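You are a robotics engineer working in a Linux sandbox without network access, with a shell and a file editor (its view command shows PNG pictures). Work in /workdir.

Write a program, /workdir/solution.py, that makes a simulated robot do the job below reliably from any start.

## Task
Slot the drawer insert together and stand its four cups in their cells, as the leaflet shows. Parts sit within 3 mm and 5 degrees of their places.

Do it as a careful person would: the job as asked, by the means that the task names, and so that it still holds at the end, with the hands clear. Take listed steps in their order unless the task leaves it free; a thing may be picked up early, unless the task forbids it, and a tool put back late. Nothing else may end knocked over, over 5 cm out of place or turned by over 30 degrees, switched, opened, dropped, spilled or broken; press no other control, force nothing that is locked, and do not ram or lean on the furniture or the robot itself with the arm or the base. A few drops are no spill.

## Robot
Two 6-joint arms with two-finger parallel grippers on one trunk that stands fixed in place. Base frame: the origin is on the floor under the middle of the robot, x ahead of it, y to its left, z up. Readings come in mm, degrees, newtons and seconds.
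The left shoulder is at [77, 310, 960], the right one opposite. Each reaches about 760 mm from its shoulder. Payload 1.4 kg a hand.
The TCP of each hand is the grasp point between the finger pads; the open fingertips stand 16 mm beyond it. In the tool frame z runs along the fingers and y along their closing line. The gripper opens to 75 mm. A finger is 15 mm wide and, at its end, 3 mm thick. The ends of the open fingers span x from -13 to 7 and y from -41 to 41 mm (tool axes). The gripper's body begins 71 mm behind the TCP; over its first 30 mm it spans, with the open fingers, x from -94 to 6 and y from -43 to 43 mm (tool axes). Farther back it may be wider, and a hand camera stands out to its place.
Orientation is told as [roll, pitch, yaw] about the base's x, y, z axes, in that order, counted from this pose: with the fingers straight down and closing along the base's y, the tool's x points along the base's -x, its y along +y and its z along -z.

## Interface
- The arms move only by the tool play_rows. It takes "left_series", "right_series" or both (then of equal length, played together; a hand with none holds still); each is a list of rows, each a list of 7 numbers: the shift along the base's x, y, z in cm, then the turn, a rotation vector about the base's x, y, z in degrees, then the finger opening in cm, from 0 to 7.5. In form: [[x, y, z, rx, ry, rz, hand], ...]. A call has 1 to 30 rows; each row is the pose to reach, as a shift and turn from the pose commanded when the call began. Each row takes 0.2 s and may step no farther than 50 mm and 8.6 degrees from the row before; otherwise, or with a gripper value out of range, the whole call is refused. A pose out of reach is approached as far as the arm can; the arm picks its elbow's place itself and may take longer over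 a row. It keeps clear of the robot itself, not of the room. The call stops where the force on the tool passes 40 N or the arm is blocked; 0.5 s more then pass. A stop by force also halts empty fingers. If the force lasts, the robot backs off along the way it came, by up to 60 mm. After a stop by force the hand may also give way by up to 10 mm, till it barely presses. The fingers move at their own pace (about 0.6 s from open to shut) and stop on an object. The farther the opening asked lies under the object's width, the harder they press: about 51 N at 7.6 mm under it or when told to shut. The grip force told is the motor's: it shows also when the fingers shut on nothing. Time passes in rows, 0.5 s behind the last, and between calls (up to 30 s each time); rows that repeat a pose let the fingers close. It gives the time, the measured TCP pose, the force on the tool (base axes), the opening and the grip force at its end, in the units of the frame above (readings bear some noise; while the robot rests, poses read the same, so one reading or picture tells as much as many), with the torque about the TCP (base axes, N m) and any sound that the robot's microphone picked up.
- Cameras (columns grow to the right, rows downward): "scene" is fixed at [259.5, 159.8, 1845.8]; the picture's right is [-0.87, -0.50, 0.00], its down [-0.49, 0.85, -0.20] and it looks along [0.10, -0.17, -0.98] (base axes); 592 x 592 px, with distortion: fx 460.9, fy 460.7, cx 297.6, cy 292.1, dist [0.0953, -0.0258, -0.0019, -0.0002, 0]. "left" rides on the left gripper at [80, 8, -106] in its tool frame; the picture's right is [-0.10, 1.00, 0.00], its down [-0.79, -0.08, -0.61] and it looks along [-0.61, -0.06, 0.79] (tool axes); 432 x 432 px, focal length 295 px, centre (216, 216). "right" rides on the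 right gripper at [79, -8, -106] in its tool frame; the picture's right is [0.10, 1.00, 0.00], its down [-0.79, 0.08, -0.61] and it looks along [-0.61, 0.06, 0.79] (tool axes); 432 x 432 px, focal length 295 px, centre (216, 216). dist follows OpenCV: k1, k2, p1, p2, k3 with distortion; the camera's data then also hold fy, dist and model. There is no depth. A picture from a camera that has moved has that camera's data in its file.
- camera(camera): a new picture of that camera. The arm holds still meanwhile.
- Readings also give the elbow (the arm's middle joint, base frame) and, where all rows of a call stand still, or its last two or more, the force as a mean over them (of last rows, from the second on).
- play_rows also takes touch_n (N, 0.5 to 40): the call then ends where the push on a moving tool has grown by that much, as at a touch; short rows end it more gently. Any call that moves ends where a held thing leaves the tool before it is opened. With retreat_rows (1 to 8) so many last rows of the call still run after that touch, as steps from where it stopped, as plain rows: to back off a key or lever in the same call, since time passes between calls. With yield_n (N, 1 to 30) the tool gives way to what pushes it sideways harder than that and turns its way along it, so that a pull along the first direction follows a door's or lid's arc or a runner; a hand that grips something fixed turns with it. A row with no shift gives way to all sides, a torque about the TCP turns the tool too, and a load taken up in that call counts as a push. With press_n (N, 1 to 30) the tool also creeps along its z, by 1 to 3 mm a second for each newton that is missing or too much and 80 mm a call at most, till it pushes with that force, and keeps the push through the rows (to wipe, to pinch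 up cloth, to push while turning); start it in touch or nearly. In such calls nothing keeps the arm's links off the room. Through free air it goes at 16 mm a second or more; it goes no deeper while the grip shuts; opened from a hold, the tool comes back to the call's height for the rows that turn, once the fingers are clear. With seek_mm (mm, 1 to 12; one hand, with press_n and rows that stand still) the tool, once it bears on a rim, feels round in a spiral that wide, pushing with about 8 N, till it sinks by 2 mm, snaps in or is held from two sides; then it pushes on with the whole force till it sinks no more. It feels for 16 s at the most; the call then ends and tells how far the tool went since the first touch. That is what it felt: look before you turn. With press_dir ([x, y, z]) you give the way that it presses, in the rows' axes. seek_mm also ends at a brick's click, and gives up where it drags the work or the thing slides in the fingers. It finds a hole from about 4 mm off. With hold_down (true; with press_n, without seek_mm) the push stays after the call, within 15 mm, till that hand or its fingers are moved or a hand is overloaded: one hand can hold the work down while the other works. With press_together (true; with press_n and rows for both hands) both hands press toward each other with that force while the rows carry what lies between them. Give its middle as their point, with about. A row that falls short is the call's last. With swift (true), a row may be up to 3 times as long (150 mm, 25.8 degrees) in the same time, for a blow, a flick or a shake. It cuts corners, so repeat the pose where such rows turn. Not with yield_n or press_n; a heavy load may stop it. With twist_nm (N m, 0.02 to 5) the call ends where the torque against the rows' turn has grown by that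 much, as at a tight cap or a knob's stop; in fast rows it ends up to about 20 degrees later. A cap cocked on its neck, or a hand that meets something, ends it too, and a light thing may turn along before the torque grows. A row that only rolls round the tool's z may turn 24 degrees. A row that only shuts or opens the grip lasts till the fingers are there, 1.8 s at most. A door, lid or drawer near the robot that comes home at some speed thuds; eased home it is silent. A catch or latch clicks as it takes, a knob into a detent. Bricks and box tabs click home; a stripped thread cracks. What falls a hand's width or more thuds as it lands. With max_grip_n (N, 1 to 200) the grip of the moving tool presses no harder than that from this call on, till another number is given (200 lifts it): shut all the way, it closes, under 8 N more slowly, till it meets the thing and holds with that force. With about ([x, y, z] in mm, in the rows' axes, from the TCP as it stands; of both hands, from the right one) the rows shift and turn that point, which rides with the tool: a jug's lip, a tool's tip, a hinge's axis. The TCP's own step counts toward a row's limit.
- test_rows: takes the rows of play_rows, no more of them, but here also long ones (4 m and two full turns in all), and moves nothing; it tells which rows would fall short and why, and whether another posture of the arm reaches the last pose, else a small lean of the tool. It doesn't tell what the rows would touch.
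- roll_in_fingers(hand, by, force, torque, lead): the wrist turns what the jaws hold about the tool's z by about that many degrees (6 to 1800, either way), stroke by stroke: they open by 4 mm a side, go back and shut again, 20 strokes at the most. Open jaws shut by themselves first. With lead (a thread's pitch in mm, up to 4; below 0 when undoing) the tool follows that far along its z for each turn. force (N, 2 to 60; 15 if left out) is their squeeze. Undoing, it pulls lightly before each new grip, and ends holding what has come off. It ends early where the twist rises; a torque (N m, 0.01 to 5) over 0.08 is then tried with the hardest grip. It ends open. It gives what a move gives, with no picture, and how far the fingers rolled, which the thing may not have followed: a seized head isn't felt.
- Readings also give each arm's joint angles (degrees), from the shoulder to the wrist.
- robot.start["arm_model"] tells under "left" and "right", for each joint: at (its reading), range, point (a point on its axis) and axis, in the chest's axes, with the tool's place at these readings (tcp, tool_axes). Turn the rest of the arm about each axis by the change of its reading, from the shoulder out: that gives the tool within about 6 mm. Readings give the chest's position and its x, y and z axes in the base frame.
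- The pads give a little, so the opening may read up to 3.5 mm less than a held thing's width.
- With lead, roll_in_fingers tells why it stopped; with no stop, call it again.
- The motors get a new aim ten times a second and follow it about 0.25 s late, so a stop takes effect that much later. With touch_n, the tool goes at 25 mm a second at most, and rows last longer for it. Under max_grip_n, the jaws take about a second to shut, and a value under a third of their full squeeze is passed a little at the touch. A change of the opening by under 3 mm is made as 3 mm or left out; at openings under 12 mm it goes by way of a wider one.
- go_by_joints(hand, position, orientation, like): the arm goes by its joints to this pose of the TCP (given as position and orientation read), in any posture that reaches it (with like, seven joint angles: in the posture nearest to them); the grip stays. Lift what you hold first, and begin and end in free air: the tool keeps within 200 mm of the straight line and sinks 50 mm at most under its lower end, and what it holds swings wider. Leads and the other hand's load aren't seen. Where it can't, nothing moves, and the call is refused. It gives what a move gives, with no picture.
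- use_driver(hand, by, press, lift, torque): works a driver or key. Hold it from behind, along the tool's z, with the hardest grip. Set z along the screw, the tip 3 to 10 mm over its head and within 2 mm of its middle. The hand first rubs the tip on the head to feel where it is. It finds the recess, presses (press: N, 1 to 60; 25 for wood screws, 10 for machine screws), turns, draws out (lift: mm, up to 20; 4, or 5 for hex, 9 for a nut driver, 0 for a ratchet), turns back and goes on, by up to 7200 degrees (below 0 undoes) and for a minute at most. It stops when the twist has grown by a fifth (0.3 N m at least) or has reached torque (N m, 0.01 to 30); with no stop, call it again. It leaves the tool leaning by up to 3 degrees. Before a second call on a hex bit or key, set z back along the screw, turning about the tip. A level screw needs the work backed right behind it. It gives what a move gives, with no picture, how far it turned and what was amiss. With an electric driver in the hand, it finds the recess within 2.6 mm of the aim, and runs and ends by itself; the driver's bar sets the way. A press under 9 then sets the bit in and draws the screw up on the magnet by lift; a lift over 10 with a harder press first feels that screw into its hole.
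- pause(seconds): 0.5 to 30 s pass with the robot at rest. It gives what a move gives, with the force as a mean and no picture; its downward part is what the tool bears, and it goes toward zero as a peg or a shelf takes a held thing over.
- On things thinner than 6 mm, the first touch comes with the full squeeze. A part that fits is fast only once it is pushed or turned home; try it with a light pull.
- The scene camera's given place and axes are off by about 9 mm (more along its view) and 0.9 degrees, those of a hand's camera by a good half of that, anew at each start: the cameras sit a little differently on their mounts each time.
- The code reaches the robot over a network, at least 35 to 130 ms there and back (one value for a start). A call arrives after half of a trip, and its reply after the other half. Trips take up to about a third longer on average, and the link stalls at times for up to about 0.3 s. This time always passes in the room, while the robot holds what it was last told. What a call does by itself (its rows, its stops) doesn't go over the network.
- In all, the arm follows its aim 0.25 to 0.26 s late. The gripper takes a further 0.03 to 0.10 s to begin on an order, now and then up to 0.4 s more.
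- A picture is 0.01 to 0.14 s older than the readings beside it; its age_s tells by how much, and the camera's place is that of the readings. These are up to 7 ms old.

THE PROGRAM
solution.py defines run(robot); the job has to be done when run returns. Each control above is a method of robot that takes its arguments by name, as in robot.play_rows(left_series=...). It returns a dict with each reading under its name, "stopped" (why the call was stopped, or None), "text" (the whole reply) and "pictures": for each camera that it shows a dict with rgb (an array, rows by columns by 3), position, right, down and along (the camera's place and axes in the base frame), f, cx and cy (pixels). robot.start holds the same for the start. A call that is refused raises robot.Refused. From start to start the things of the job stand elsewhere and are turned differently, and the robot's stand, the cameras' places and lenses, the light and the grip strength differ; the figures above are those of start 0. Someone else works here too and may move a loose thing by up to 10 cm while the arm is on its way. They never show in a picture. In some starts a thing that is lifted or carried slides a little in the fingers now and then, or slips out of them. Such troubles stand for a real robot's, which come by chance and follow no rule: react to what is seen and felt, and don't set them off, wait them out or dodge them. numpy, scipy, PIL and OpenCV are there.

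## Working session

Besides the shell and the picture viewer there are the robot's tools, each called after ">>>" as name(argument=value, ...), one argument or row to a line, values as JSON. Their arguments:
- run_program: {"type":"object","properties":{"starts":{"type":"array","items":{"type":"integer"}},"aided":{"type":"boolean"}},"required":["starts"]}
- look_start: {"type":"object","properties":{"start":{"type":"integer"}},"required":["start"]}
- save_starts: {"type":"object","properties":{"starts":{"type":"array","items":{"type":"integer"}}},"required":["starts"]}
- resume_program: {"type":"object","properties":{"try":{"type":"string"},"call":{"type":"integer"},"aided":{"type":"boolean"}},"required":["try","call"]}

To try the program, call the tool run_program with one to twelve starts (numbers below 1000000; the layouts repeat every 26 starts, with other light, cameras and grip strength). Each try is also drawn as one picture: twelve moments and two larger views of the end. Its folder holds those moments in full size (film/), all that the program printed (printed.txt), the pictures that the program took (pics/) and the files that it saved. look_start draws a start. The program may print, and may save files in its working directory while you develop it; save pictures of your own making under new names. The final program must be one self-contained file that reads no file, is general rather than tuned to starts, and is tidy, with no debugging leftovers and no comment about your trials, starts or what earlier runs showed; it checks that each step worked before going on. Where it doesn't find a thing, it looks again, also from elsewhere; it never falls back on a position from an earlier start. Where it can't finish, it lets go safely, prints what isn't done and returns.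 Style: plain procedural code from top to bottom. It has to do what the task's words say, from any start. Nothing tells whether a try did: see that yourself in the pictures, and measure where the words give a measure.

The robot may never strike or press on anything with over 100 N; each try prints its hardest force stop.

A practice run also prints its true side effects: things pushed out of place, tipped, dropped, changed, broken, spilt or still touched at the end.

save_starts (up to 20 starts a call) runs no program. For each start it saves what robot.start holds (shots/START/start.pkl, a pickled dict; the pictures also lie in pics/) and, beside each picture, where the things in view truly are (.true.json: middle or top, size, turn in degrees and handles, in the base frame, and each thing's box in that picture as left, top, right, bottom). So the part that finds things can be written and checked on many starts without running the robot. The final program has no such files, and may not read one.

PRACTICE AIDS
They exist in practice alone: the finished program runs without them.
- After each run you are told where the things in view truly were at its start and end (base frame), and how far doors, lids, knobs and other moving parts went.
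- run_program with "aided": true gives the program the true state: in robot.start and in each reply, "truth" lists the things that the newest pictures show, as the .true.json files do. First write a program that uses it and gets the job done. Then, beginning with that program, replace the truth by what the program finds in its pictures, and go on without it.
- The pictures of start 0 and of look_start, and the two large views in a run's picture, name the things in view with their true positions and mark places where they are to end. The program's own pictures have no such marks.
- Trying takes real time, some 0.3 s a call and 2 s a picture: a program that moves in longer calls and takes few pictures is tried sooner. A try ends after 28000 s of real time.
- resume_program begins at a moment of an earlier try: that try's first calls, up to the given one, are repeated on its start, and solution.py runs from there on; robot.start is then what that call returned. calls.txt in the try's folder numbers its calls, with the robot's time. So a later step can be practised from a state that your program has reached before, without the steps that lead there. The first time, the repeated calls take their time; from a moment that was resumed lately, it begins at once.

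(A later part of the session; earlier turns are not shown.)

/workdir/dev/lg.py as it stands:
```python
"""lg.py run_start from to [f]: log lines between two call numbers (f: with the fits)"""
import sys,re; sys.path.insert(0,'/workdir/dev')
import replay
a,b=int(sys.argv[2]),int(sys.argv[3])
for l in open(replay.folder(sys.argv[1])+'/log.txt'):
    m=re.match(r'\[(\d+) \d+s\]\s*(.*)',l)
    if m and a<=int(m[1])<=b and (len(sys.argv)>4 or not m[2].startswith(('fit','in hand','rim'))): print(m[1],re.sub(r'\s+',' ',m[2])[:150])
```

```bash
cd /workdir; cat src/d_vision.py
```

```text
# ---------------------------------------------------------------- seeing

CHANNELS = np.array([[1 / 3, 1 / 3, 1 / 3], [1.6, -1.6, 0], [0.5, 0.5, -1]]).T   # brightness and two hues


def project(picture, points):
    """Pixels of points that are given in the camera's axes."""
    z = np.maximum(points[..., 2], 1e-3)
    x, y = points[..., 0] / z, points[..., 1] / z
    if picture.get("dist") is not None:
        k1, k2, p1, p2, k3 = picture["dist"]
        r = np.minimum(x * x + y * y, 1.5)
        x, y = x * k + 2 * p1 * x * y + p2 * (r + 2 * x * x), y * k + p1 * (r + 2 * y * y) + 2 * p2 * x * y
    return np.stack([picture["f"] * x + picture["cx"], picture.get("fy", picture["f"]) * y + picture["cy"]], -1)


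def rays(picture, pixels):
    K = np.array([[picture["f"], 0, picture["cx"]], [0, picture.get("fy", picture["f"]), picture["cy"]], [0, 0, 1]])
    dist = picture.get("dist")
    flat = cv2.undistortPoints(pixels.reshape(-1, 1, 2), K, None if dist is None else np.asarray(dist, float))
    return np.c_[flat.reshape(-1, 2), np.ones(len(flat))]


def hand_solids(hand, T, gap):
    """Point clouds whose hulls hold the fingers, the gripper, its motor and its camera."""
    fingers = [(FINGER + [0, gap / 2, 0]) * [1, s, 1] for s in (1, -1)]
    rest = [GRIPPER_BODY, corners([-80, -8, -36, 36, -200, -110]), corners([-10, 98, -18, 18, -124, -90]) + [0, 8 * SIDE[hand], 0]]
    return [carry(T, cloud) for cloud in fingers + rest]


def robot_mask(view):
    """The pixels that the robot itself may cover."""
    picture, to_camera = view["picture"], inv(where(view["camera"]))
    mask = np.zeros(picture["rgb"].shape[:2], np.uint8)
    for hand in HANDS:
        clouds = hand_solids(hand, where(hand), arms[hand]["gap"])
        if view["camera"] == hand + " camera":
            clouds = clouds[:3]
        else:
            joints = chain(hand, true_joints(hand, arms[hand]["q"], now["x"]))[1]
            cube = corners([-40, 40] * 3)
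            clouds += [np.vstack([a + cube, b + cube]) for a, b in zip(joints[1:4], joints[2:5])]
        for cloud in clouds:
            points = carry(to_camera, cloud)
            front, behind = points[points[:, 2] > 8][:, None], points[points[:, 2] <= 8][None]
            if len(front):
                cut = front + (behind - front) * ((front[..., 2:] - 8) / (front[..., 2:] - behind[..., 2:]))
                pixels = project(picture, np.vstack([front[:, 0], cut.reshape(-1, 3)]))
                cv2.fillConvexPoly(mask, cv2.convexHull(np.clip(pixels, -2e4, 2e4).astype(np.int32)), 1)
    return cv2.dilate(mask, np.ones((9, 9), np.uint8)) > 0


def snap(camera):
    """Take a picture; the view is good for as long as the arms stand still."""
    reply = now["robot"].camera(camera=camera)
    take_readings(reply)
    if camera in HANDS:
        loosen(camera, [0.08, 0.08, 0.08, 0.03, 0.03, 0.03])
    picture = reply["pictures"][camera]
    view = {"camera": camera + " camera", "picture": picture, "rgb": picture["rgb"].astype(np.float32)}
    view["mask"] = robot_mask(view)
    return view


def solids(x):
    return {name: where(name, x) for name, thing in things.items()
            if thing["shape"] is not None and len(thing["shape"]["boxes"]) and known(name)}


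def cast(origin, directions, poses):
    """How far each ray goes, and roughly what colour (as a logarithm) it meets there."""
    reach, colour = np.full(len(directions), np.inf), np.full((len(directions), 3), np.nan)
    for name, T in poses.items():
        shape = things[name]["shape"]
        start, along = carry(inv(T), origin), directions @ T[:3, :3]
        step = 1 / np.where(np.abs(along) < 1e-9, 1e-9, along)
        low, high = shape["boxes"][:, 0::2] - start, shape["boxes"][:, 1::2] - start
        a, b = low.min(0) * step, high.max(0) * step
        near = np.flatnonzero(np.minimum(a, b).max(1) <= np.maximum(a, b).min(1))
        a, b = low * step[near, None], high * step[near, None]
        entry = np.minimum(a, b)
        t = entry.max(2)
        t[(t > np.maximum(a, b).min(2)) | (t < 0)] = np.inf
        first = np.arange(len(near)), t.argmin(1)
        hit = t[first] < reach[near]
        t, face, near = t[first][hit], entry[first][hit].argmax(1), near[hit]
        shade = 0.6 * (1 - np.abs(T[2, face])) + 0.6 * inside(shape["dark"], start + along[near] * t[:, None])
        reach[near], colour[near] = t, shape["colour"] - shade[:, None]
    return reach, colour


def visible_edges(view, name, x, poses):
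    """The pieces of a thing's edges that should show in the view, and how they should look."""
    shape, picture = things[name]["shape"], view["picture"]
    T, camera = where(name, x), where(view["camera"], x)
    to_camera = inv(camera) @ T
    middles, spans = shape["middles"].copy(), shape["spans"]
    outward = np.cross(middles - inv(to_camera)[:3, 3], spans)
    outward /= norm(outward, axis=1)[:, None]
    bulge, radii = (outward * shape["bulges"]).sum(1), norm(shape["bulges"], axis=1)
    usable = np.abs(bulge) >= 0.707 * radii
    usable &= shape["ranges"] * (norm(carry(to_camera, [0, 0, shape["size"][2]])) - 200) >= 0
    middles += outward * (np.sign(bulge) * radii)[:, None]
    a, b = (project(picture, carry(to_camera, middles + s * spans)) for s in (-1, 1))
    size = view["mask"].shape[0]
    usable &= (carry(to_camera, middles)[:, 2] > 25) & (norm(b - a, axis=1) > 1.5)
    usable &= (np.minimum(a, b).min(1) > 3) & (np.maximum(a, b).max(1) < size - 4)
    own_fingers = not len(shape["boxes"])
    if not own_fingers:
        for end in (a, b):
            column, row = np.clip(end, 0, size - 1).astype(int).T
            usable &= ~view["mask"][row, column]
    k = np.flatnonzero(usable)
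    ends = carry(T, np.vstack([middles[k] - 0.7 * spans[k], middles[k] + 0.7 * spans[k]]))
    k = k[(cast(camera[:3, 3], ends - camera[:3, 3], poses)[0].reshape(2, -1) > 0.998).all(0)]
    if not len(k):
        return None
    points = carry(to_camera, middles[k])
    pixels, tangent = project(picture, points), (b - a)[k] / 2
    normal = tangent[:, ::-1] * [-1, 1] / norm(tangent, axis=1)[:, None]
    inward = ((project(picture, carry(to_camera, shape["middles"][k])) - pixels) * normal).sum(1)
    beside = pixels + np.array([side + (side * inward > 0) * inward for side in (-2.2, -0.4, 0.4, 2.2)])[..., None] * normal
    colour = cast(camera[:3, 3], rays(picture, beside) @ camera[:3, :3].T, {} if own_fingers else poses)[1].reshape(4, -1, 3)
    alone = np.nan_to_num(np.abs(colour[0] - colour[1]) + np.abs(colour[2] - colour[3])).sum(1) < 0.05
    slope = np.stack([((project(picture, points + 0.1 * axis) - pixels) * normal).sum(1) * 10
                      for axis in to_camera[:3, :3].T], 1)
    return {"pixels": pixels, "tangent": tangent, "normal": normal, "alone": alone | (name in CUPS), "line": shape["ranges"][k] > 0,
            "contrast": np.nan_to_num(colour[2] - colour[1]) @ CHANNELS, "index": k,
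            "weight": np.clip(norm(tangent, axis=1) / 3, 0.3, 1),
            "slope": np.c_[slope, np.radians(np.cross(middles[k], slope))]}


def edge_strength(view, edges, offsets, spread):
    """At each offset across each piece: how much it looks like that edge or line, and a plainer measure of it."""
    grid = (edges["pixels"][:, None, None] + offsets[:, None, None] * edges["normal"][:, None, None]
            + np.linspace(-1, 1, 7)[:, None] * edges["tangent"][:, None, None]).astype(np.float32)
    strips = cv2.remap(view["rgb"], grid.reshape(len(grid), -1, 2), None, cv2.INTER_LINEAR,
                       borderMode=cv2.BORDER_REPLICATE).reshape(len(grid), len(offsets), 7, 3)
    tones = np.log(strips + 15) @ CHANNELS
    steps = tones[:, spread:] - tones[:, :-spread]
    step, scatter = steps.mean(2), np.sqrt(steps.var(2).sum(2))
    size, expected = norm(step, axis=2), norm(edges["contrast"], axis=1)[:, None]
    agreement = (step * edges["contrast"][:, None]).sum(2) / (size * expected + 1e-6)
    against = np.clip((expected - 0.15) / 0.3, 0, 1) * np.clip(0.6 - agreement, 0, 1)
    plain = norm((strips[:, spread:] - strips[:, :-spread]).mean(2), axis=2)
    strength = size * size / (size + 0.7 * scatter + 1e-6) * (1 - 0.85 * against)
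    line, crop = edges["line"], slice(spread // 2, -spread // 2)
    light = np.pad(tones[line, :, :, 0].mean(2), ((0, 0), (spread, spread)), "edge")
    rise, fall = ((light[:, spread:-spread] - side)[:, crop] for side in (light[:, :-2 * spread], light[:, 2 * spread:]))
    strength[line], plain[line] = np.maximum(np.minimum(rise, fall), 0), rise + fall
    return strength, plain


def all_edges(view, slopes, x):
    """The visible edges of several things, with their slopes taken to the fit's unknowns."""
    poses, found = solids(x), []
    for i, (name, slope) in enumerate(slopes.items()):
        edges = visible_edges(view, name, x, poses)
        if edges:
            found.append({**edges, "slope": edges["slope"] @ slope, "owner": np.full(len(edges["index"]), i)})
    return {key: np.concatenate([edges[key] for edges in found]) for key in found[0]} if found else None


def rough_fits(view, edges):
    """The few best alignments within the uncertainty, by a random search from coarse to fine."""
    J, random = edges["slope"], now["random"]
    spread = np.sqrt((J * J).sum(1).mean())
    reach = int(np.clip(3.5 * spread + 5, 8, 80))
    strength = edge_strength(view, edges, np.arange(-reach - 1.0, reach + 2), 2)[0]
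    peaks = np.where(strength >= maximum_filter1d(strength, 3, axis=1), strength / (strength + 0.12), 0)
    scales, ways = np.linalg.eigh(J.T @ J / len(J))
    scales = np.maximum(scales, 1e-9)
    trials = random.normal(size=(2500, J.shape[1])) * 1.25
    trials[0] = 0
    offsets, blur = np.arange(-reach, reach + 1), max(spread / 3.5, 1)
    while True:
        near = np.minimum(peaks @ np.exp(-0.5 * ((offsets[:, None] - offsets) / blur) ** 2), 1)
        gain = np.log(0.25 + 0.75 * near / (near.mean(1, keepdims=True) + 0.08)) * edges["weight"][:, None]
        gain = np.pad(gain, ((0, 0), (1, 1)), constant_values=-0.3).astype(np.float32)
        for _ in range(2):
            columns = np.clip(np.rint(trials @ J.T).astype(int) + reach + 1, 0, 2 * reach + 2)
            scores = gain[np.arange(len(J)), columns].sum(1) - (trials ** 2).sum(1)
            kept, rest = [], np.argsort(-scores)[:500]
            while len(rest) and len(kept) < 12:
                kept.append(rest[0])
                rest = rest[((trials[rest] - trials[rest[0]]) @ ways) ** 2 @ scales > (1.2 * blur) ** 2]
            best, scores = trials[kept], scores[kept]
            jitter = random.normal(size=(70 * len(best), J.shape[1])) * random.uniform(0.3, 1, (70 * len(best), 1))
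            trials = np.vstack([best, np.repeat(best, 70, 0) + (jitter * np.minimum(0.5 * blur / np.sqrt(scales), 0.6)) @ ways.T])
        if blur <= 1:
            return best[scores > scores[0] - 0.3 * abs(scores[0]) - 3][:4]
        blur = max(1, blur * 0.6)


def fine_fit(view, slopes, basis, u, windows):
    """Robust least squares on the nearest picture edges, to a fraction of a pixel."""
    for window in windows:
        edges = all_edges(view, slopes, now["x"] + basis @ u)
        if edges is None:
            return None
        offsets = np.arange(-window - 1.5, window + 1.6, 0.5)
        strength, plain = edge_strength(view, edges, offsets, 4)
        offsets = offsets[2:-2]
        strength *= np.pad((plain[:, 1:-1] >= plain[:, 2:]) & (plain[:, 1:-1] > plain[:, :-2]), ((0, 0), (1, 1)))
        rows = np.arange(len(strength))
        k = np.clip((strength * np.exp(-0.5 * (offsets / window) ** 2)).argmax(1), 1, len(offsets) - 2)
        before, top, after = (plain[rows, k + d] for d in (-1, 0, 1))
        offset = offsets[k] + 0.25 * np.clip((before - after) / np.minimum(before - 2 * top + after, -1e-6), -1, 1)
        clear = strength[rows, k] ** 2 / (strength[rows, k] ** 2 + 0.08 ** 2)
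        trust = clear * edges["weight"] * np.where(edges["alone"], 1, 0.25) / 0.6 ** 2
        J, change = edges["slope"], np.zeros(len(u))
        for scale in (0.6 * window, 0.4 * window, 0.6, 0.6):
            weight = trust / (1 + ((offset - J @ change) / scale) ** 2) ** 2
            information = J.T @ (J * weight[:, None]) + np.eye(len(u))
            change = np.linalg.solve(information, J.T @ (weight * offset) - u)
        u = u + change
    support = clear * np.exp(-0.5 * ((offset - J @ change) / 0.8) ** 2)
    return {"u": u, "covariance": inv(information), "score": (support - 0.3).sum() - 0.5 * u @ u,
            "count": support.sum(), "share": support.mean(), "edges": edges, "support": support}


def match(view, names):
    """The best fit of some things, with what stands in them, to a view. The filter stays as it is."""
    owners = {part: name for name in names for part in with_load(name)} | {name: name for name in names}
    H = np.vstack([sensitivity(part, view["camera"]) for part in owners])
    scales, ways = np.linalg.eigh(H @ now["P"] @ H.T)
    basis = now["P"] @ H.T @ ways[:, scales > 1e-6] / np.sqrt(scales[scales > 1e-6])
    slopes = dict(zip(owners, np.split(H @ basis, len(owners))))
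    edges = all_edges(view, slopes, now["x"])
    if edges is None:
        return None
    fits = [fine_fit(view, slopes, basis, u, (4, 2.5)) for u in [np.zeros(basis.shape[1]), *rough_fits(view, edges)]]
    fits = [fit for fit in fits if fit]
    fit = fits and fine_fit(view, slopes, basis, max(fits, key=lambda f: f["score"])["u"], (2, 1.5))
    if not fit:
        return None
    owner = np.array(list(owners.values()))[fit["edges"]["owner"]]
    found = {name: fit["support"][(owner == name) & (fit["edges"]["alone"] | (fit["support"] > 0.4))] for name in names}
    trace_fit(view, found, fit)  #DEV
    return {**fit, "basis": basis,
            "seen": [name for name, support in found.items() if support.sum() >= 8 and support.mean() >= 0.47],
            "missed": [name for name, support in found.items() if len(support) >= 10 and support.mean() < 0.47]}


def accept(fit):
    basis = fit["basis"]
    now["x"] = now["x"] + basis @ fit["u"]
    now["P"] = now["P"] - basis @ (np.eye(len(fit["u"])) - fit["covariance"]) @ basis.T


def fit_further(view, names, fit):
    """Fit again, allowing that the missed things have moved. If that finds them, the filter allows it too."""
    x, P = now["x"], now["P"]
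    best = fit["score"] + 4, fit, x, P
    held = [name for name in fit["missed"] if things[name]["parent"] in HANDS]
    if any(name not in CUPS and view["camera"].startswith(things[name]["parent"]) for name in held):
        return fit   # a board shows only its edge to the hand that holds it
    for guess in (0, 13, -13, 26, -26) if held else (0,):
        now.update(x=x.copy(), P=P.copy())
        for name in fit["missed"]:
            if name in held:
                allow_slide(name, 6, 6, guess)
            else:
                loosen(name, [3, 2, 6, 2, 2, 1] if things[name]["parent"] else [20, 20, 0, 0, 0, 7])
        second = match(view, names)
        if second and second["score"] > best[0] and set(second["seen"]) & set(fit["missed"]):
            best = second["score"], second, now["x"], now["P"]
    note("  MISSED", fit["missed"], "->", best[1]["missed"])  #DEV
    now.update(x=best[2], P=best[3])
    return best[1]


def observe(view, names):
    """Fit things to a view and tell the filter. Gives those that were seen."""
    names = [name for name in names if known(name)]
    fit = match(view, names) if names else None
    if fit and fit["missed"]:
        fit = fit_further(view, names, fit)
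    if fit and fit["missed"]:
        names = [name for name in names if name not in fit["missed"]]
        fit = match(view, names) if names else None
    if not fit or not fit["seen"]:
        return []
    accept(fit)
    return fit["seen"]


def look(hand, *names):
    return observe(snap(hand), names)
```

```bash
cd /workdir; python3 dev/zoom.py 17_178:356,358,361 17_158:370,372,375; cat dev/zoom.py | head -40
```

```text
runs/017_start178/solution.py", line 754, in look
    return observe(snap(hand), names)
  File "/workdir/runs/017_start178/solution.py", line 746, in observe
    fit = match(view, names) if names else None
          ~~~~~^^^^^^^^^^^^^
  File "/workdir/runs/017_start178/solution.py", line 704, in match
    trace_fit(view, found, fit)  #DEV
    ~~~~~~~~~^^^^^^^^^^^^^^^^^^
  File "/workdir/dev/zoom.py", line 11, in tf
    cup=[nm for nm in names if 'cup' in nm][-1]; e=fit['edges']; m=e['owner']==owners.index(cup)
        ~~~~~~~~~~~~~~~~~~~~~~~~~~~~~~~~~~~^^^^
IndexError: list index out of range

runs/017_start158/solution.py", line 754, in look
    return observe(snap(hand), names)
  File "/workdir/runs/017_start158/solution.py", line 746, in observe
    fit = match(view, names) if names else None
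          ~~~~~^^^^^^^^^^^^^
  File "/workdir/runs/017_start158/solution.py", line 704, in match
    trace_fit(view, found, fit)  #DEV
    ~~~~~~~~~^^^^^^^^^^^^^^^^^^
  File "/workdir/dev/zoom.py", line 11, in tf
    cup=[nm for nm in names if 'cup' in nm][-1]; e=fit['edges']; m=e['owner']==owners.index(cup)
        ~~~~~~~~~~~~~~~~~~~~~~~~~~~~~~~~~~~^^^^
IndexError: list index out of range

"""zoom.py run_start call[,call..] : enlarged crops round the cup with the fitted edges"""
import sys; sys.path.insert(0,'/workdir/dev')
import replay,cv2,numpy as np,mt
def crops(k,calls,path=None,size=620):
    d=replay.folder(k); S=replay.module(path or d+'/solution.py'); S.DEV['replay']=True; out={}
    old=S.trace_fit
    def tf(view,found,fit):
        old(view,found,fit); n=len(S.DEV['calls'])
        if n in calls:
            names=list(found); owners=list({p:nm for nm in names for p in S.with_load(nm)}|{nm:nm for nm in names})
            cup=[nm for nm in names if 'cup' in nm][-1]; e=fit['edges']; m=e['owner']==owners.index(cup)
            if not m.any(): return
            P=e['pixels'][m]; c=(P.min(0)+P.max(0))/2; r=(P.max(0)-P.min(0)).max()/2+14; s=size/(2*r)
            M=np.array([[s,0,size/2-s*c[0]],[0,s,size/2-s*c[1]]]); im=cv2.warpAffine(view['picture']['rgb'][...,::-1].copy(),M,(size,size),flags=cv2.INTER_CUBIC)
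            im=(255*(im/255.)**.7).astype(np.uint8)
            f=lambda q:tuple(np.rint((M[:,:2]@q+M[:,2])*16).astype(int).tolist())
            for p,t,su in zip(e['pixels'],e['tangent'],fit['support']): cv2.line(im,f(p-t*.5),f(p+t*.5),(0,255,0) if su>.4 else (255,0,255),1,cv2.LINE_AA,4)
            cv2.putText(im,f'{k} {n}',(4,16),0,.5,(0,255,255),1); out[n]=im
    S.trace_fit=tf
    try: S.run(replay.Replay(d,max(calls)))
    except replay.Done: pass
    return [out[n] for n in calls if n in out]
if __name__=='__main__':
    ims=[]
    for a in sys.argv[1:]:
        k,c=a.split(':'); ims+=crops(k,[int(v) for v in c.split(',')])
    mt.mont(ims,'/workdir/pics/m.png',3,620)
```

```bash
cd /workdir; python3 - <<'E'
import re
s=open('dev/zoom.py').read()
s=s.replace("        if n in calls:\n","        if n in calls and any('cup' in nm for nm in found):\n")
open('dev/zoom.py','w').write(s)
E
python3 dev/zoom.py 17_178:356,358,361 17_158:370,372,375; python3 dev/lg.py 17_178 330 365 f | cut -c1-200
```

```text
332 fit left u0.7 frame:223/320 tealcup1:16/19
333 fit right u1.3 frame:57/67 tealcup1:20/25
333 in hand [-3.59 0.06 1.17 -0.18 0.83 0.32]
333 hover [-0.77 0.36 -0.38 -0.01 0.1 0.13] True
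335 fit left u0.7 frame:211/309 tealcup1:16/19
336 fit right u1.6 frame:59/70 tealcup1:21/25
336 in hand [-3.56 0.09 1.15 -0.22 0.84 0.31]
336 step [ 1.99 2.41 5.04 0.36 -0.37 0.09] high 5.4 F [0.1 0.7 2.3]
338 fit left u1.6 frame:217/310 tealcup1:16/19
339 fit right u2.1 frame:60/75 tealcup1:15/20
339 in hand [-3.24 0.14 1.11 -0.26 0.75 0.27]
339 step [-0.7 0.58 -1.39 -0.18 0.19 -0. ] high -1.2 F [ 6.5 5.1 -1.1]
341 fit left u1.0 frame:214/305 tealcup1:11/16
342 fit right u1.6 frame:58/72 tealcup1:16/20
342 in hand [-3.71 0.2 1.11 -0.27 0.97 0.23]
342 step [ 3.86 -0.44 6.67 0.46 -0.41 -0.41] high 7.1 F [-8.4 -8.4 -1.2]
344 fit left u0.7 frame:175/247 tealcup1:5/13
344 fit left u0.9 frame:174/246 tealcup1:5/15
344 fit left u0.6 frame:170/243 tealcup1:2/11
344 fit left u0.7 frame:173/247 tealcup1:5/15
344 fit left u0.8 frame:172/246 tealcup1:3/13
344 fit left u1.0 frame:170/242 tealcup1:6/20
344 MISSED ['teal cup 1'] -> ['teal cup 1']
344 fit left u0.5 frame:175/248
345 fit right u1.0 frame:62/81 tealcup1:12/14
345 in hand [-3.73 0.22 1.09 -0.3 1.01 0.21]
345 step [ 0.39 0.01 2.13 0.05 -0.05 -0.02] high 2.2 F [-1.5 -2.5 0.6]
348 fit left u0.6 frame:144/203 tealcup1:2/9
349 fit right u0.9 frame:61/82 tealcup1:10/10
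349 in hand [-4.02 0.22 1.14 -0.29 1.05 0.22]
349 centre [-0.25 0.05 4.14]
349 tilt [ 0.13 -0.06 0.07] tool [0. 1.]
350 TRUTH held teal cup 1
352 TRUTH open teal cup 1
355 TRUTH risen teal cup 1
356 fit left u1.3 frame:278/395 tealcup1:7/26
356 fit left u1.3 frame:277/395 tealcup1:8/26
356 MISSED ['teal cup 1'] -> ['teal cup 1']
356 fit left u1.3 frame:285/420
356 SEAT teal cup 1 [ 0.66 -0.65 0.02] [-0. 0.01 -0. ] False
356 view right 25 45 325.90
358 fit right u1.0 frame:168/205 tealcup1:11/28
358 fit right u0.8 frame:168/205 tealcup1:13/28
358 MISSED ['teal cup 1'] -> ['teal cup 1']
358 fit right u1.0 frame:178/233
358 AGAIN seat teal cup 1 [ 0.88 -0.08 0.22] [-0.03 0.1 0.29] False
358 view left -55 45 245.90
358 parks right -92.96
361 fit left u1.3 frame:204/256 tealcup1:12/27
361 fit left u1.4 frame:204/256 tealcup1:14/27
361 MISSED ['teal cup 1'] -> ['teal cup 1']
361 fit left u1.3 frame:216/283
361 AGAIN seat teal cup 1 [ 0.84 -0.3 0.25] [-0.01 0.13 0.27] False
361 MISHAP the teal cup 1 did not stay in its place
361 ===== stand_cup 1
361 view right 15 34 420
363 fit right u1.4 frame:221/311
363 view right 15 50 440
365 fit right u1.1 frame:71/90
365 view right 10 45 370
```

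View /workdir/pics/m.png

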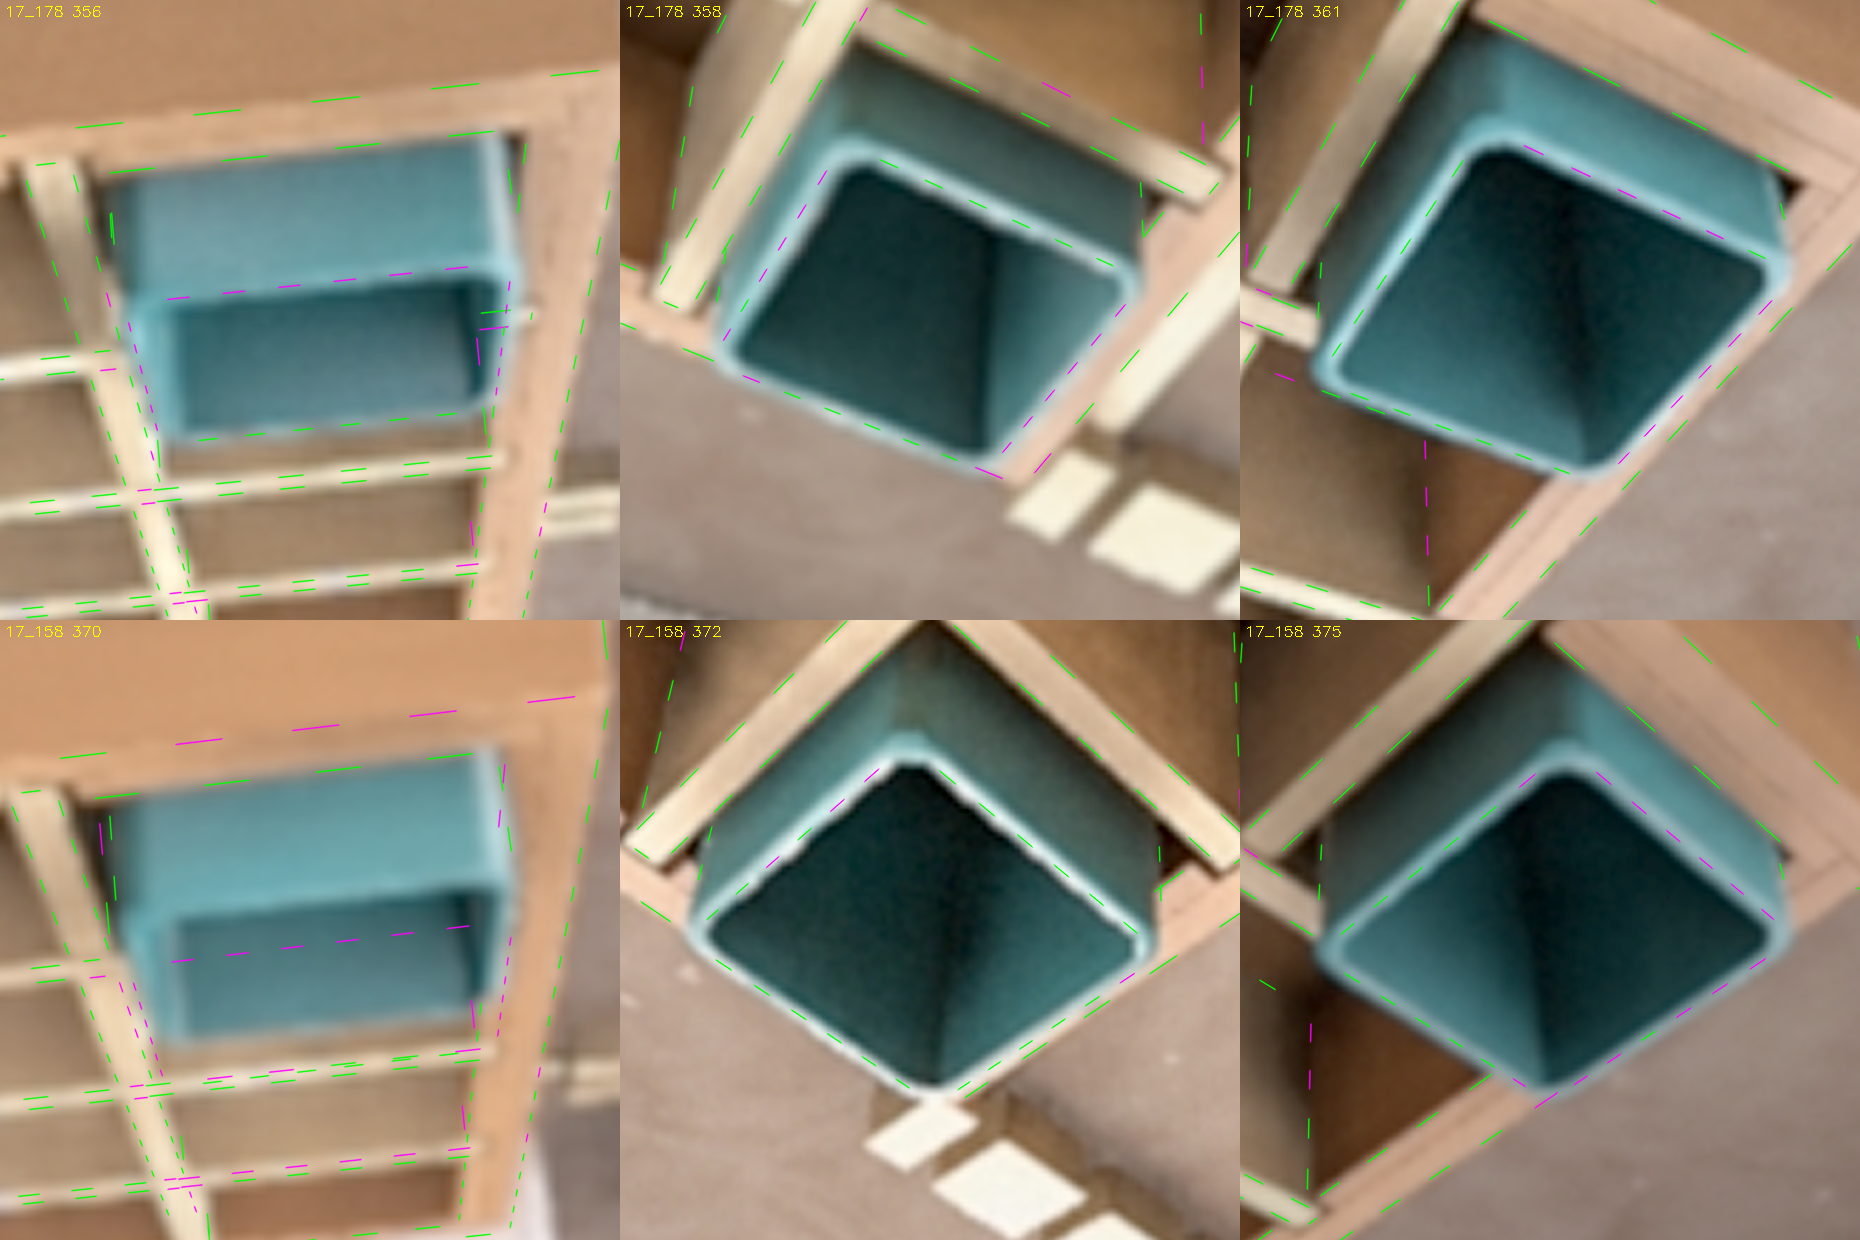

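```bash
cd /workdir; cat src/b_shapes.py; python3 dev/tr.py 17 | cut -c1-220 | head -70
```

```text
# ---------------------------------------------------------------- shapes

TABLE_Z, TABLE_EDGE = 740.0, 320.0
FRAME_X, FRAME_Y, FRAME_H, WALL, SHELL, FLOOR = 150, 130, 56, 12, 7, 6   # half sizes, then thicknesses
LONG_GROOVES, SHORT_GROOVES, BAR_X = (-60.5, 0, 60.5), (78, 15), -69.5
CUP_RIM, CUP_FOOT, CUP_H = 25.9, 24.4, 66   # half widths and height
RIM_ROUND, FOOT_ROUND, CUP_ROUND = 1.35, 2, 4.8
BIRCH, CHERRY, WALNUT, TABLE_TOP = (240, 205, 145), (225, 145, 95), (130, 95, 80), (125, 98, 84)
CUP_COLOURS = {"white": (235, 230, 222), "teal": (50, 135, 135)}
RACK = {"long 1": -68, "short 1": -34, "long 2": 0, "short 2": 34, "long 3": 68}   # places across the rack
CUPS = ("teal cup 1", "teal cup 2", "white cup 1", "white cup 2")


def inside(boxes, points):
    p = points[:, None]
    return ((p > boxes[:, 0::2]) & (p < boxes[:, 1::2])).all(2).any(1)


def cut_up(a, b, step):
    """Middles and half spans of the pieces of a straight edge."""
    a, b = np.asarray(a, float), np.asarray(b, float)
    n = max(1, round(norm(b - a) / step))
    return [(a + (b - a) * (k + 0.5) / n, (b - a) * 0.4 / n) for k in range(n)]


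def box_edges(boxes, step):
    """Pieces of all true edges of a union of boxes."""
    pieces = []
    for axis in range(3):
        order = [axis, (axis + 1) % 3, (axis + 2) % 3]
        back = np.argsort(order)
        cuts = np.unique(boxes[:, 2 * axis:2 * axis + 2])
        middles = (cuts[1:] + cuts[:-1]) / 2
        for u, v in sorted({(b[2 * order[1] + i], b[2 * order[2] + j]) for b in boxes for i in (0, 1) for j in (0, 1)}):
            filled = np.array([inside(boxes, np.c_[middles, middles * 0 + u + du, middles * 0 + v + dv][:, back])
                               for du in (-0.05, 0.05) for dv in (-0.05, 0.05)]).T
            ends = [0, *(np.flatnonzero((filled[1:] != filled[:-1]).any(1)) + 1), len(middles)]
            for i, j in zip(ends, ends[1:]):
                if filled[i].sum() % 2:
                    pieces += cut_up(np.array([cuts[i], u, v])[back], np.array([cuts[j], u, v])[back], step)
    return pieces


def make_shape(boxes, colour, pieces=(), dark=(), bulges=None, ranges=None):
    """Boxes hide what lies behind them; pieces of edges are looked for; dark boxes lie in shade.

    A rounded edge is given by its axis and its bulge, which leads from there to the middle of its surface.
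    A piece with range -1 shows only from close by; one with range 1 only from afar, and as a bright line.
    """
    pieces = np.array(pieces, float).reshape(-1, 2, 3)
    boxes = np.array(boxes, float).reshape(-1, 6)
    return {"boxes": boxes, "size": boxes[:, 1::2].max(0, initial=0), "colour": np.log(colour),
            "middles": pieces[:, 0], "spans": pieces[:, 1], "dark": np.array(dark, float).reshape(-1, 6),
            "bulges": np.zeros((len(pieces), 3)) if bulges is None else np.array(bulges, float),
            "ranges": np.zeros(len(pieces)) if ranges is None else np.array(ranges)}


def spaced(half, slots, width):
    """The stretches of -half .. half that the slots leave standing."""
    ends = [-half, *[s + k * width / 2 for s in sorted(slots) for k in (-1, 1)], half]
    return list(zip(ends[::2], ends[1::2]))


def frame_shape(facing):
    """The frame with its FRONT towards the robot (facing 1) or away from it (-1)."""
    boxes, dark = [[-FRAME_X, FRAME_X, -FRAME_Y, FRAME_Y, 0, FLOOR]], []
    short_grooves = [facing * x for x in SHORT_GROOVES]
    for s in (1, -1):
        end, end_shell = (sorted([s * FRAME_X, s * (FRAME_X - t)]) for t in (WALL, SHELL))
        side, side_shell = (sorted([s * FRAME_Y, s * (FRAME_Y - t)]) for t in (WALL, SHELL))
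        boxes += [[*end_shell, -FRAME_Y, FRAME_Y, 0, FRAME_H], [-FRAME_X, FRAME_X, *side_shell, 0, FRAME_H]]
        boxes += [[*end, *part, 0, FRAME_H] for part in spaced(FRAME_Y, LONG_GROOVES, 6.6)]
        boxes += [[*part, *side, 0, FRAME_H] for part in spaced(FRAME_X, short_grooves, 6.6)]
        dark += [[end[0] + 0.1, end[1] - 0.1, y - 3.4, y + 3.4, 0, FRAME_H - 0.1] for y in LONG_GROOVES]
        dark += [[x - 3.4, x + 3.4, side[0] + 0.1, side[1] - 0.1, 0, FRAME_H - 0.1] for x in short_grooves]
    pieces = [(p, d) for p, d in box_edges(np.array(boxes, float), 14) if p[2] > 1 and norm(d) > 3.2]
    return make_shape(boxes, CHERRY, pieces, dark)


def board_shape(half, height, colour, top_slots, top_depth, bottom_slots, bottom_depth):
    """A slotted board along x, standing on z = 0."""
    boxes = [[-half, half, -3, 3, bottom_depth, height - top_depth]]
    boxes += [[*part, -3, 3, bottom_depth, height] for part in spaced(half, top_slots, 7)]
    boxes += [[*part, -3, 3, 0, height - top_depth] for part in spaced(half, bottom_slots, 7)]
    return make_shape(boxes, colour, box_edges(np.array(boxes, float), 11))


def holder_shape():
    boxes = [[x - 12, x + 12, *y, 0, 12] for x in (-90, 90) for y in spaced(14, [0], 7)]
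    return make_shape(boxes, BIRCH, box_edges(np.array(boxes, float), 11))


def rack_shape():
    return make_shape([[x - 12, x + 12, *y, 0, 12] for x in (-90, 90) for y in spaced(82, RACK.values(), 7)], BIRCH)


def cup_shape(colour):
    """A square, slightly tapered cup, all of whose edges are rounded. A teal one's rim glints."""
    flat, foot, wall, mouth = CUP_RIM - CUP_ROUND, CUP_FOOT - CUP_ROUND, CUP_FOOT - 0.3, CUP_RIM - 2 * RIM_ROUND
    span, top = CUP_FOOT - 0.6 * CUP_ROUND, CUP_H - RIM_ROUND
    boxes = [[-span, span, -span, span, 0, 2]]
    for s in (1, -1):
        body, lip = sorted([s * wall, s * (wall - 1)]), sorted([s * CUP_RIM, s * mouth])
        boxes += [[*body, -span, span, FOOT_ROUND, top - 5], [-span, span, *body, FOOT_ROUND, top - 5],
                  [*lip, -flat, flat, top - 5, top - 0.1], [-flat, flat, *lip, top - 5, top - 0.1]]
    rim, glint = (cut_up(*([CUP_RIM - RIM_ROUND, y, z] for y in (-flat, flat)), 7) for z in (top, CUP_H - 0.4))
    base = cut_up(*([CUP_FOOT - FOOT_ROUND, y, FOOT_ROUND] for y in (-foot, foot)), 8)
    corner = cut_up([foot, foot, 0], [flat, flat, CUP_H], 8)[1:-1]
    glints = int(colour == "teal")
    edges = [(rim, [1, 0, 1], RIM_ROUND, -glints), (rim, [-1, 0, 1], RIM_ROUND, -glints),
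             (glint * glints, [0, 0, 1], 0, 1), (base, [1, 0, -1], FOOT_ROUND, 0), (corner, [1, 1, 0], CUP_ROUND, 0)]
    pieces, bulges, ranges = [], [], []
    for R in (turn([0, 0, yaw]) for yaw in (0, 90, 180, 270)):
        for line, way, radius, shows in edges:
            pieces += [(R @ middle, R @ half) for middle, half in line]
            bulges += [R @ way * radius / norm(way)] * len(line)
            ranges += [shows] * len(line)
    return make_shape(boxes, CUP_COLOURS[colour], pieces, [[-mouth - 0.1, mouth + 0.1] * 2 + [0, top]], bulges, ranges)


def part_shape(name):
    kind = name.split()[0]
    if kind == "short":
        return board_shape(122, 50, BIRCH, LONG_GROOVES, 25, [], 0)
    if kind == "long":
        return board_shape(142, 50, BIRCH, [BAR_X], 11, SHORT_GROOVES, 25)
    if kind == "bar":
        return board_shape(117, 34, WALNUT, [], 0, LONG_GROOVES, 11)
    return cup_shape(kind)


# Outlines of an open finger in the tool's axes, and rough solids of a finger and the gripper.
FINGER_LINES = [[(6.3, 39.1, 17.3), (9.7, 42.6, -17.4), (13.4, 53.9, -54.3)], [(4.7, 37.5, 18.6), (12, 37.5, -55.2)],
                [(-11.4, 37.5, 9.6), (-44, 37.5, -38.9)]]
FINGER = np.array([[5, 0, 17], [6, 2, 17], [-7, 0, 17], [-7, 2, 17], [13.5, 16.5, -55], [13, 0, -64], [14, 19, -66],
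                   [-60, 0, -62], [-60, 19, -62]], float)
GRIPPER_BODY = corners([-94, 10, -48, 48, -110, -66])


def fingers_shape():
    pieces = [piece for line in FINGER_LINES for s in (1, -1) for a, b in zip(line, line[1:])
              for piece in cut_up(np.multiply(a, [1, s, 1]), np.multiply(b, [1, s, 1]), 5)]
    return make_shape([], (60, 60, 60), pieces)


## start158
0 vis  [1.59 0.59 9.81] held [ 0.6  0.9 10.   2. ] open [2.6 0.9] risen [2.6 0.9] seat [-0.7  0.8] pre [2.6 0.9] end [2.9 1.6]
1 vis  [-0.61 0.84 4.18] held [-0.5  0.9  3.   0. ] open [-0.5  0.9] risen [-0.5  0.9] seat [ 0.4 -0.8] pre [-0.5  0.9] end [-0.1  1.5]
2 vis  [-0.47 -0.27 3.15] held [-0.5 -0.5  3.   0. ] open [-0.5 -0.5] risen [-0.5 -0.5] seat [ 0.2 -1.6] pre [-0.5 -0.5] end [-0.1 -0. ]
3 vis  [-0.31 -0.52 3.6 ] held [ 0.4 -0.5  4.   1. ] open [ 1.4 -0.5] risen [ 1.4 -0.5] seat [ 1.1 -0.7] pre [ 1.4 -0.5] end [ 2. -1.]
## start159
## start167
0 vis  [ 0.51 -0.31 4.37] held [-0.5  0.   4.   0. ] open [-0.5  0. ] risen [-0.5  0. ] seat [ 0.5 -0.4] pre [-0.5  0. ] end [-0.5 -0.5]
1 vis  [-0.26 -0.82 3.12] held [-0.3  0.9  2.   0. ] open [-0.3  0.9] risen [-0.3  0.9] seat [ 0.8 -1.7] pre [-0.3  0.9] end [-0.4  0.5]
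2 vis  [-0.04 0.33 5. ] held [-0.4 -0.7  4.   0. ] open [-0.4 -0.7] risen [-0.4 -0.7] seat [ 1.  -0.7] pre [-0.4 -0.7] end [-0.4 -0.1]
3 vis  [ 0.33 -0.92 3.4 ] held [-1.3  2.2  4.   1. ] open [-1.3  1.2] risen [-1.3  1.2] seat [ 0.8 -0.6] pre [-1.3  1.2] end [-1.4  0.9]
## start168
0 vis  [0.02 0.55 3.55] held [-0.7 -0.3  4.   1. ] open [-0.7 -0.3] risen [-0.7 -0.3] seat [-0.5 -0.6] pre [-0.7 -0.2] end [-2.   0.7]
1 vis  [-0.2 0.51 3.69] held [-0.5 -0.3  3.   0. ] open [-0.5  0.7] risen [-0.5  0.7] seat [ 0.8 -1.2] pre [-0.5 -0.2] end [-0.   1.7]
2 vis  [-0.38 0.89 2.73] held [-0.6  0.2  3.   0. ] open [-0.6  0.2] risen [-0.6  0.2] seat [-0.3 -0.7] pre [-0.6  0.2] end [-1.   1.2]
3 vis  [0.46 0.57 3.71] held [-0.4  0.1  4.   1. ] open [0.6 0.1] risen [0.6 0.1] seat [ 1.5 -0.1] pre [0.5 0.2] end [1.  1.2]
## start170
0 vis  [-0.36 -0.93 8.95] held [ 1.7 -0.4  8.   5. ] open [ 2.7 -1.4] risen [ 2.7 -1.4] seat [ 3.2 -1.3] pre [ 0.7 -0.4] end [ 0.6 -0.5]
1 vis  [-0.15 -0.01 2.9 ] held [-0.4  0.6  2.   0. ] open [-0.4  0.6] risen [-0.4  0.6] seat [-0.1 -0.8] pre [-0.4  0.6] end [-0.3  0.5]
2 vis  [-0.86 -0.18 2.84] held [-0.3  0.2  2.   0. ] open [-0.3  0.2] risen [-0.3  0.2] seat [-0.6 -0.7] pre [-0.3  0.2] end [-0.3 -0.1]
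3 vis  [-0.77 -0.34 2.7 ] held [0.6 0.1 3.  1. ] open [0.6 0.1] risen [0.6 0.1] seat [ 1.  -0.5] pre [0.6 0.1] end [ 0.7 -0.1]
## start173
0 vis  [ 0.29 -0.18 3.12] held [-0.5  0.4  3.   2. ] open [0.5 0.4] risen [0.5 0.4] seat [0.3 0.1] pre [0.5 0.4] end [0.9 0.7]
1 vis  [0.21 0.74 4.3 ] held [0.5 0.2 4.  1. ] open [0.5 1.2] risen [0.5 1.2] seat [ 0.8 -0.1] pre [0.5 1.4] end [0.  1.6]
2 vis  [ 0.64 -1.57 3.47] held [-0.5 -1.1  3.   0. ] open [-0.5 -1.1] risen [-0.5 -1.1] seat [-0.1 -2.3] pre [-0.5 -1.1] end [ 0. -2.]
3 vis  [-0.14 0.07 3.76] held [0.5 0.9 4.  1. ] open [2.5 0.9] risen [2.5 0.9] seat [2.  0.5] pre [2.5 0.9] end [2.1 1. ]
## start174
0 vis  [-0.45 0.88 3.4 ] held [-0.2  0.6  4.   1. ] open [0.8 0.6] risen [0.8 0.6] seat [0.1 0.7] pre [-0.3  0.4] end [-0.6  0.8]
1 vis  [0.78 0.01 3.18] held [ 1.1 -0.6  3.   0. ] open [ 1.1 -0.6] risen [ 1.1 -0.6] seat [ 1.5 -1.5] pre [ 0.1 -0.6] end [0.6 0.7]
2 vis  [0.55 0.89 4.61] held [0.9 0.7 4.  0. ] open [-0.1  0.7] risen [-0.1  0.7] seat [ 1.  -0.8] pre [-0.1  0.7] end [-0.6  1.1]
3 vis  [ 0.23 -0.18 5.76] held [ 0.3 -0.3  6.   1. ] open [ 1.3 -0.3] risen [ 1.3 -0.3] seat [1.7 0.2] pre [ 1.3 -0.3] end [1.6 0.1]
## start175
0 vis  [-0.14 0.63 2.4 ] held [-0.1  0.3  3.   2. ] open [0.9 0.3] risen [0.9 0.3] seat [0.7 0.5] pre [0.7 0.6] end [1.  0.1]
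1 vis  [ 1.44 -1.75 5.36] held [ 0.5 -1.3  5.   0. ] open [ 0.5 -1.3] risen [ 0.5 -1.3] seat [ 1.1 -2.1] pre [ 0.5 -1.4] end [ 1.1 -1.9]
2 vis  [ 0.64 -1.04 2.66] held [-0.2 -1.1  2.   0. ] open [-0.2 -1.1] risen [-0.2 -1.1] seat [ 1.1 -1.7] pre [-0.4 -0.8] end [-0.  -0.5]
3 vis  [-1.03 0.18 2.28] held [-0.5  0.2  3.   1. ] open [0.5 0.2] risen [0.5 0.2] seat [ 0.4 -0.2] pre [0.5 0.2] end [0.  0.5]
## start176
0 vis  [-0.07 0.4 2.8 ] held [-0.3  0.8  3.   1. ] open [-0.3  0.8] risen [-0.3  0.8] seat [1.1 1.1] pre [-0.3  0.6] end [-0.3  0.8]
1 vis  [0.27 0.05 4.81] held [0.6 0.6 4.  0. ] open [0.6 0.6] risen [0.6 0.6] seat [ 0.6 -0.8] pre [0.6 0.6] end [0.6 0.8]
2 vis  [-0.66 -0.07 1.67] held [-1.3  0.2  1.   0. ] open [-1.3  0.2] risen [-1.3  0.2] seat [-0.6 -1.2] pre [-1.3  0.2] end [-2.4  0.2]
3 vis  [0.01 0.31 3.92] held [0.6 0.3 4.  2. ] open [1.6 0.3] risen [1.6 0.3] seat [1.4 0.1] pre [1.6 0.1] end [1.6 1.2]
## start177
0 vis  [-0.79 -0.09 2.91] held [-0.5 -0.3  3.   1. ] open [-0.5 -0.3] risen [-0.5 -0.3] seat [ 1.9 -0. ] pre [-0.6 -0.2] end [-0.8  0.1]
1 vis  [-0.38 -0.11 3.53] held [-0.5 -0.3  3.   0. ] open [-0.5 -0.3] risen [-0.5 -0.3] seat [ 0.2 -1.3] pre [-0.5 -0.2] end [-0.8  0.1]
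2 vis  [0.71 0.35 4.34] held [0.5 0.3 4.  0. ] open [0.5 0.3] risen [0.5 0.3] seat [ 0.7 -0.8] pre [0.5 0.3] end [0.2 0.6]
3 vis  [-0.4 -0.12 2.65] held [-0.5  0.2  3.   1. ] open [0.5 0.2] risen [0.5 0.2] seat [ 0.9 -0.3] pre [0.6 0.3] end [ 0.1 -0.4]
## start178
0 vis  [-0.25 0.05 4.14] held [-0.5 -0.4  4.   2. ] open [0.5 0.6] risen [0.5 0.6] seat [ 0.7 -0.7] pre [0.5 0.6] end [0.3 0.4]
## start181
0 vis  [0.68 0.1 4.69] held [-1.  -0.5  5.   2. ] open [-2.  -0.5] risen [-2.  -1.5] seat [2.5 0.5] pre [-1.  -1.7] end [-1.5 -0.8]
1 vis  [-0.22 0.07 3.42] held [ 0.1 -0.7  3.   0. ] open [ 0.1 -0.7] risen [ 0.1 -0.7] seat [ 0.6 -0.8] pre [ 0.1 -0.7] end [-0.4  0.2]
2 vis  [ 0.01 -0.31 4.97] held [ 0.4 -0.2  4.   0. ] open [ 0.4 -0.2] risen [ 0.4 -0.2] seat [ 0.5 -0.5] pre [ 0.  -0.2] end [ 0.6 -0.4]
3 vis  [ 0.1 -0.88 3.95] held [0.1 1.8 4.  1. ] open [0.1 0.8] risen [0.1 0.8] seat [ 0.6 -0.4] pre [0.1 0.8] end [-0.3  0.6]
```

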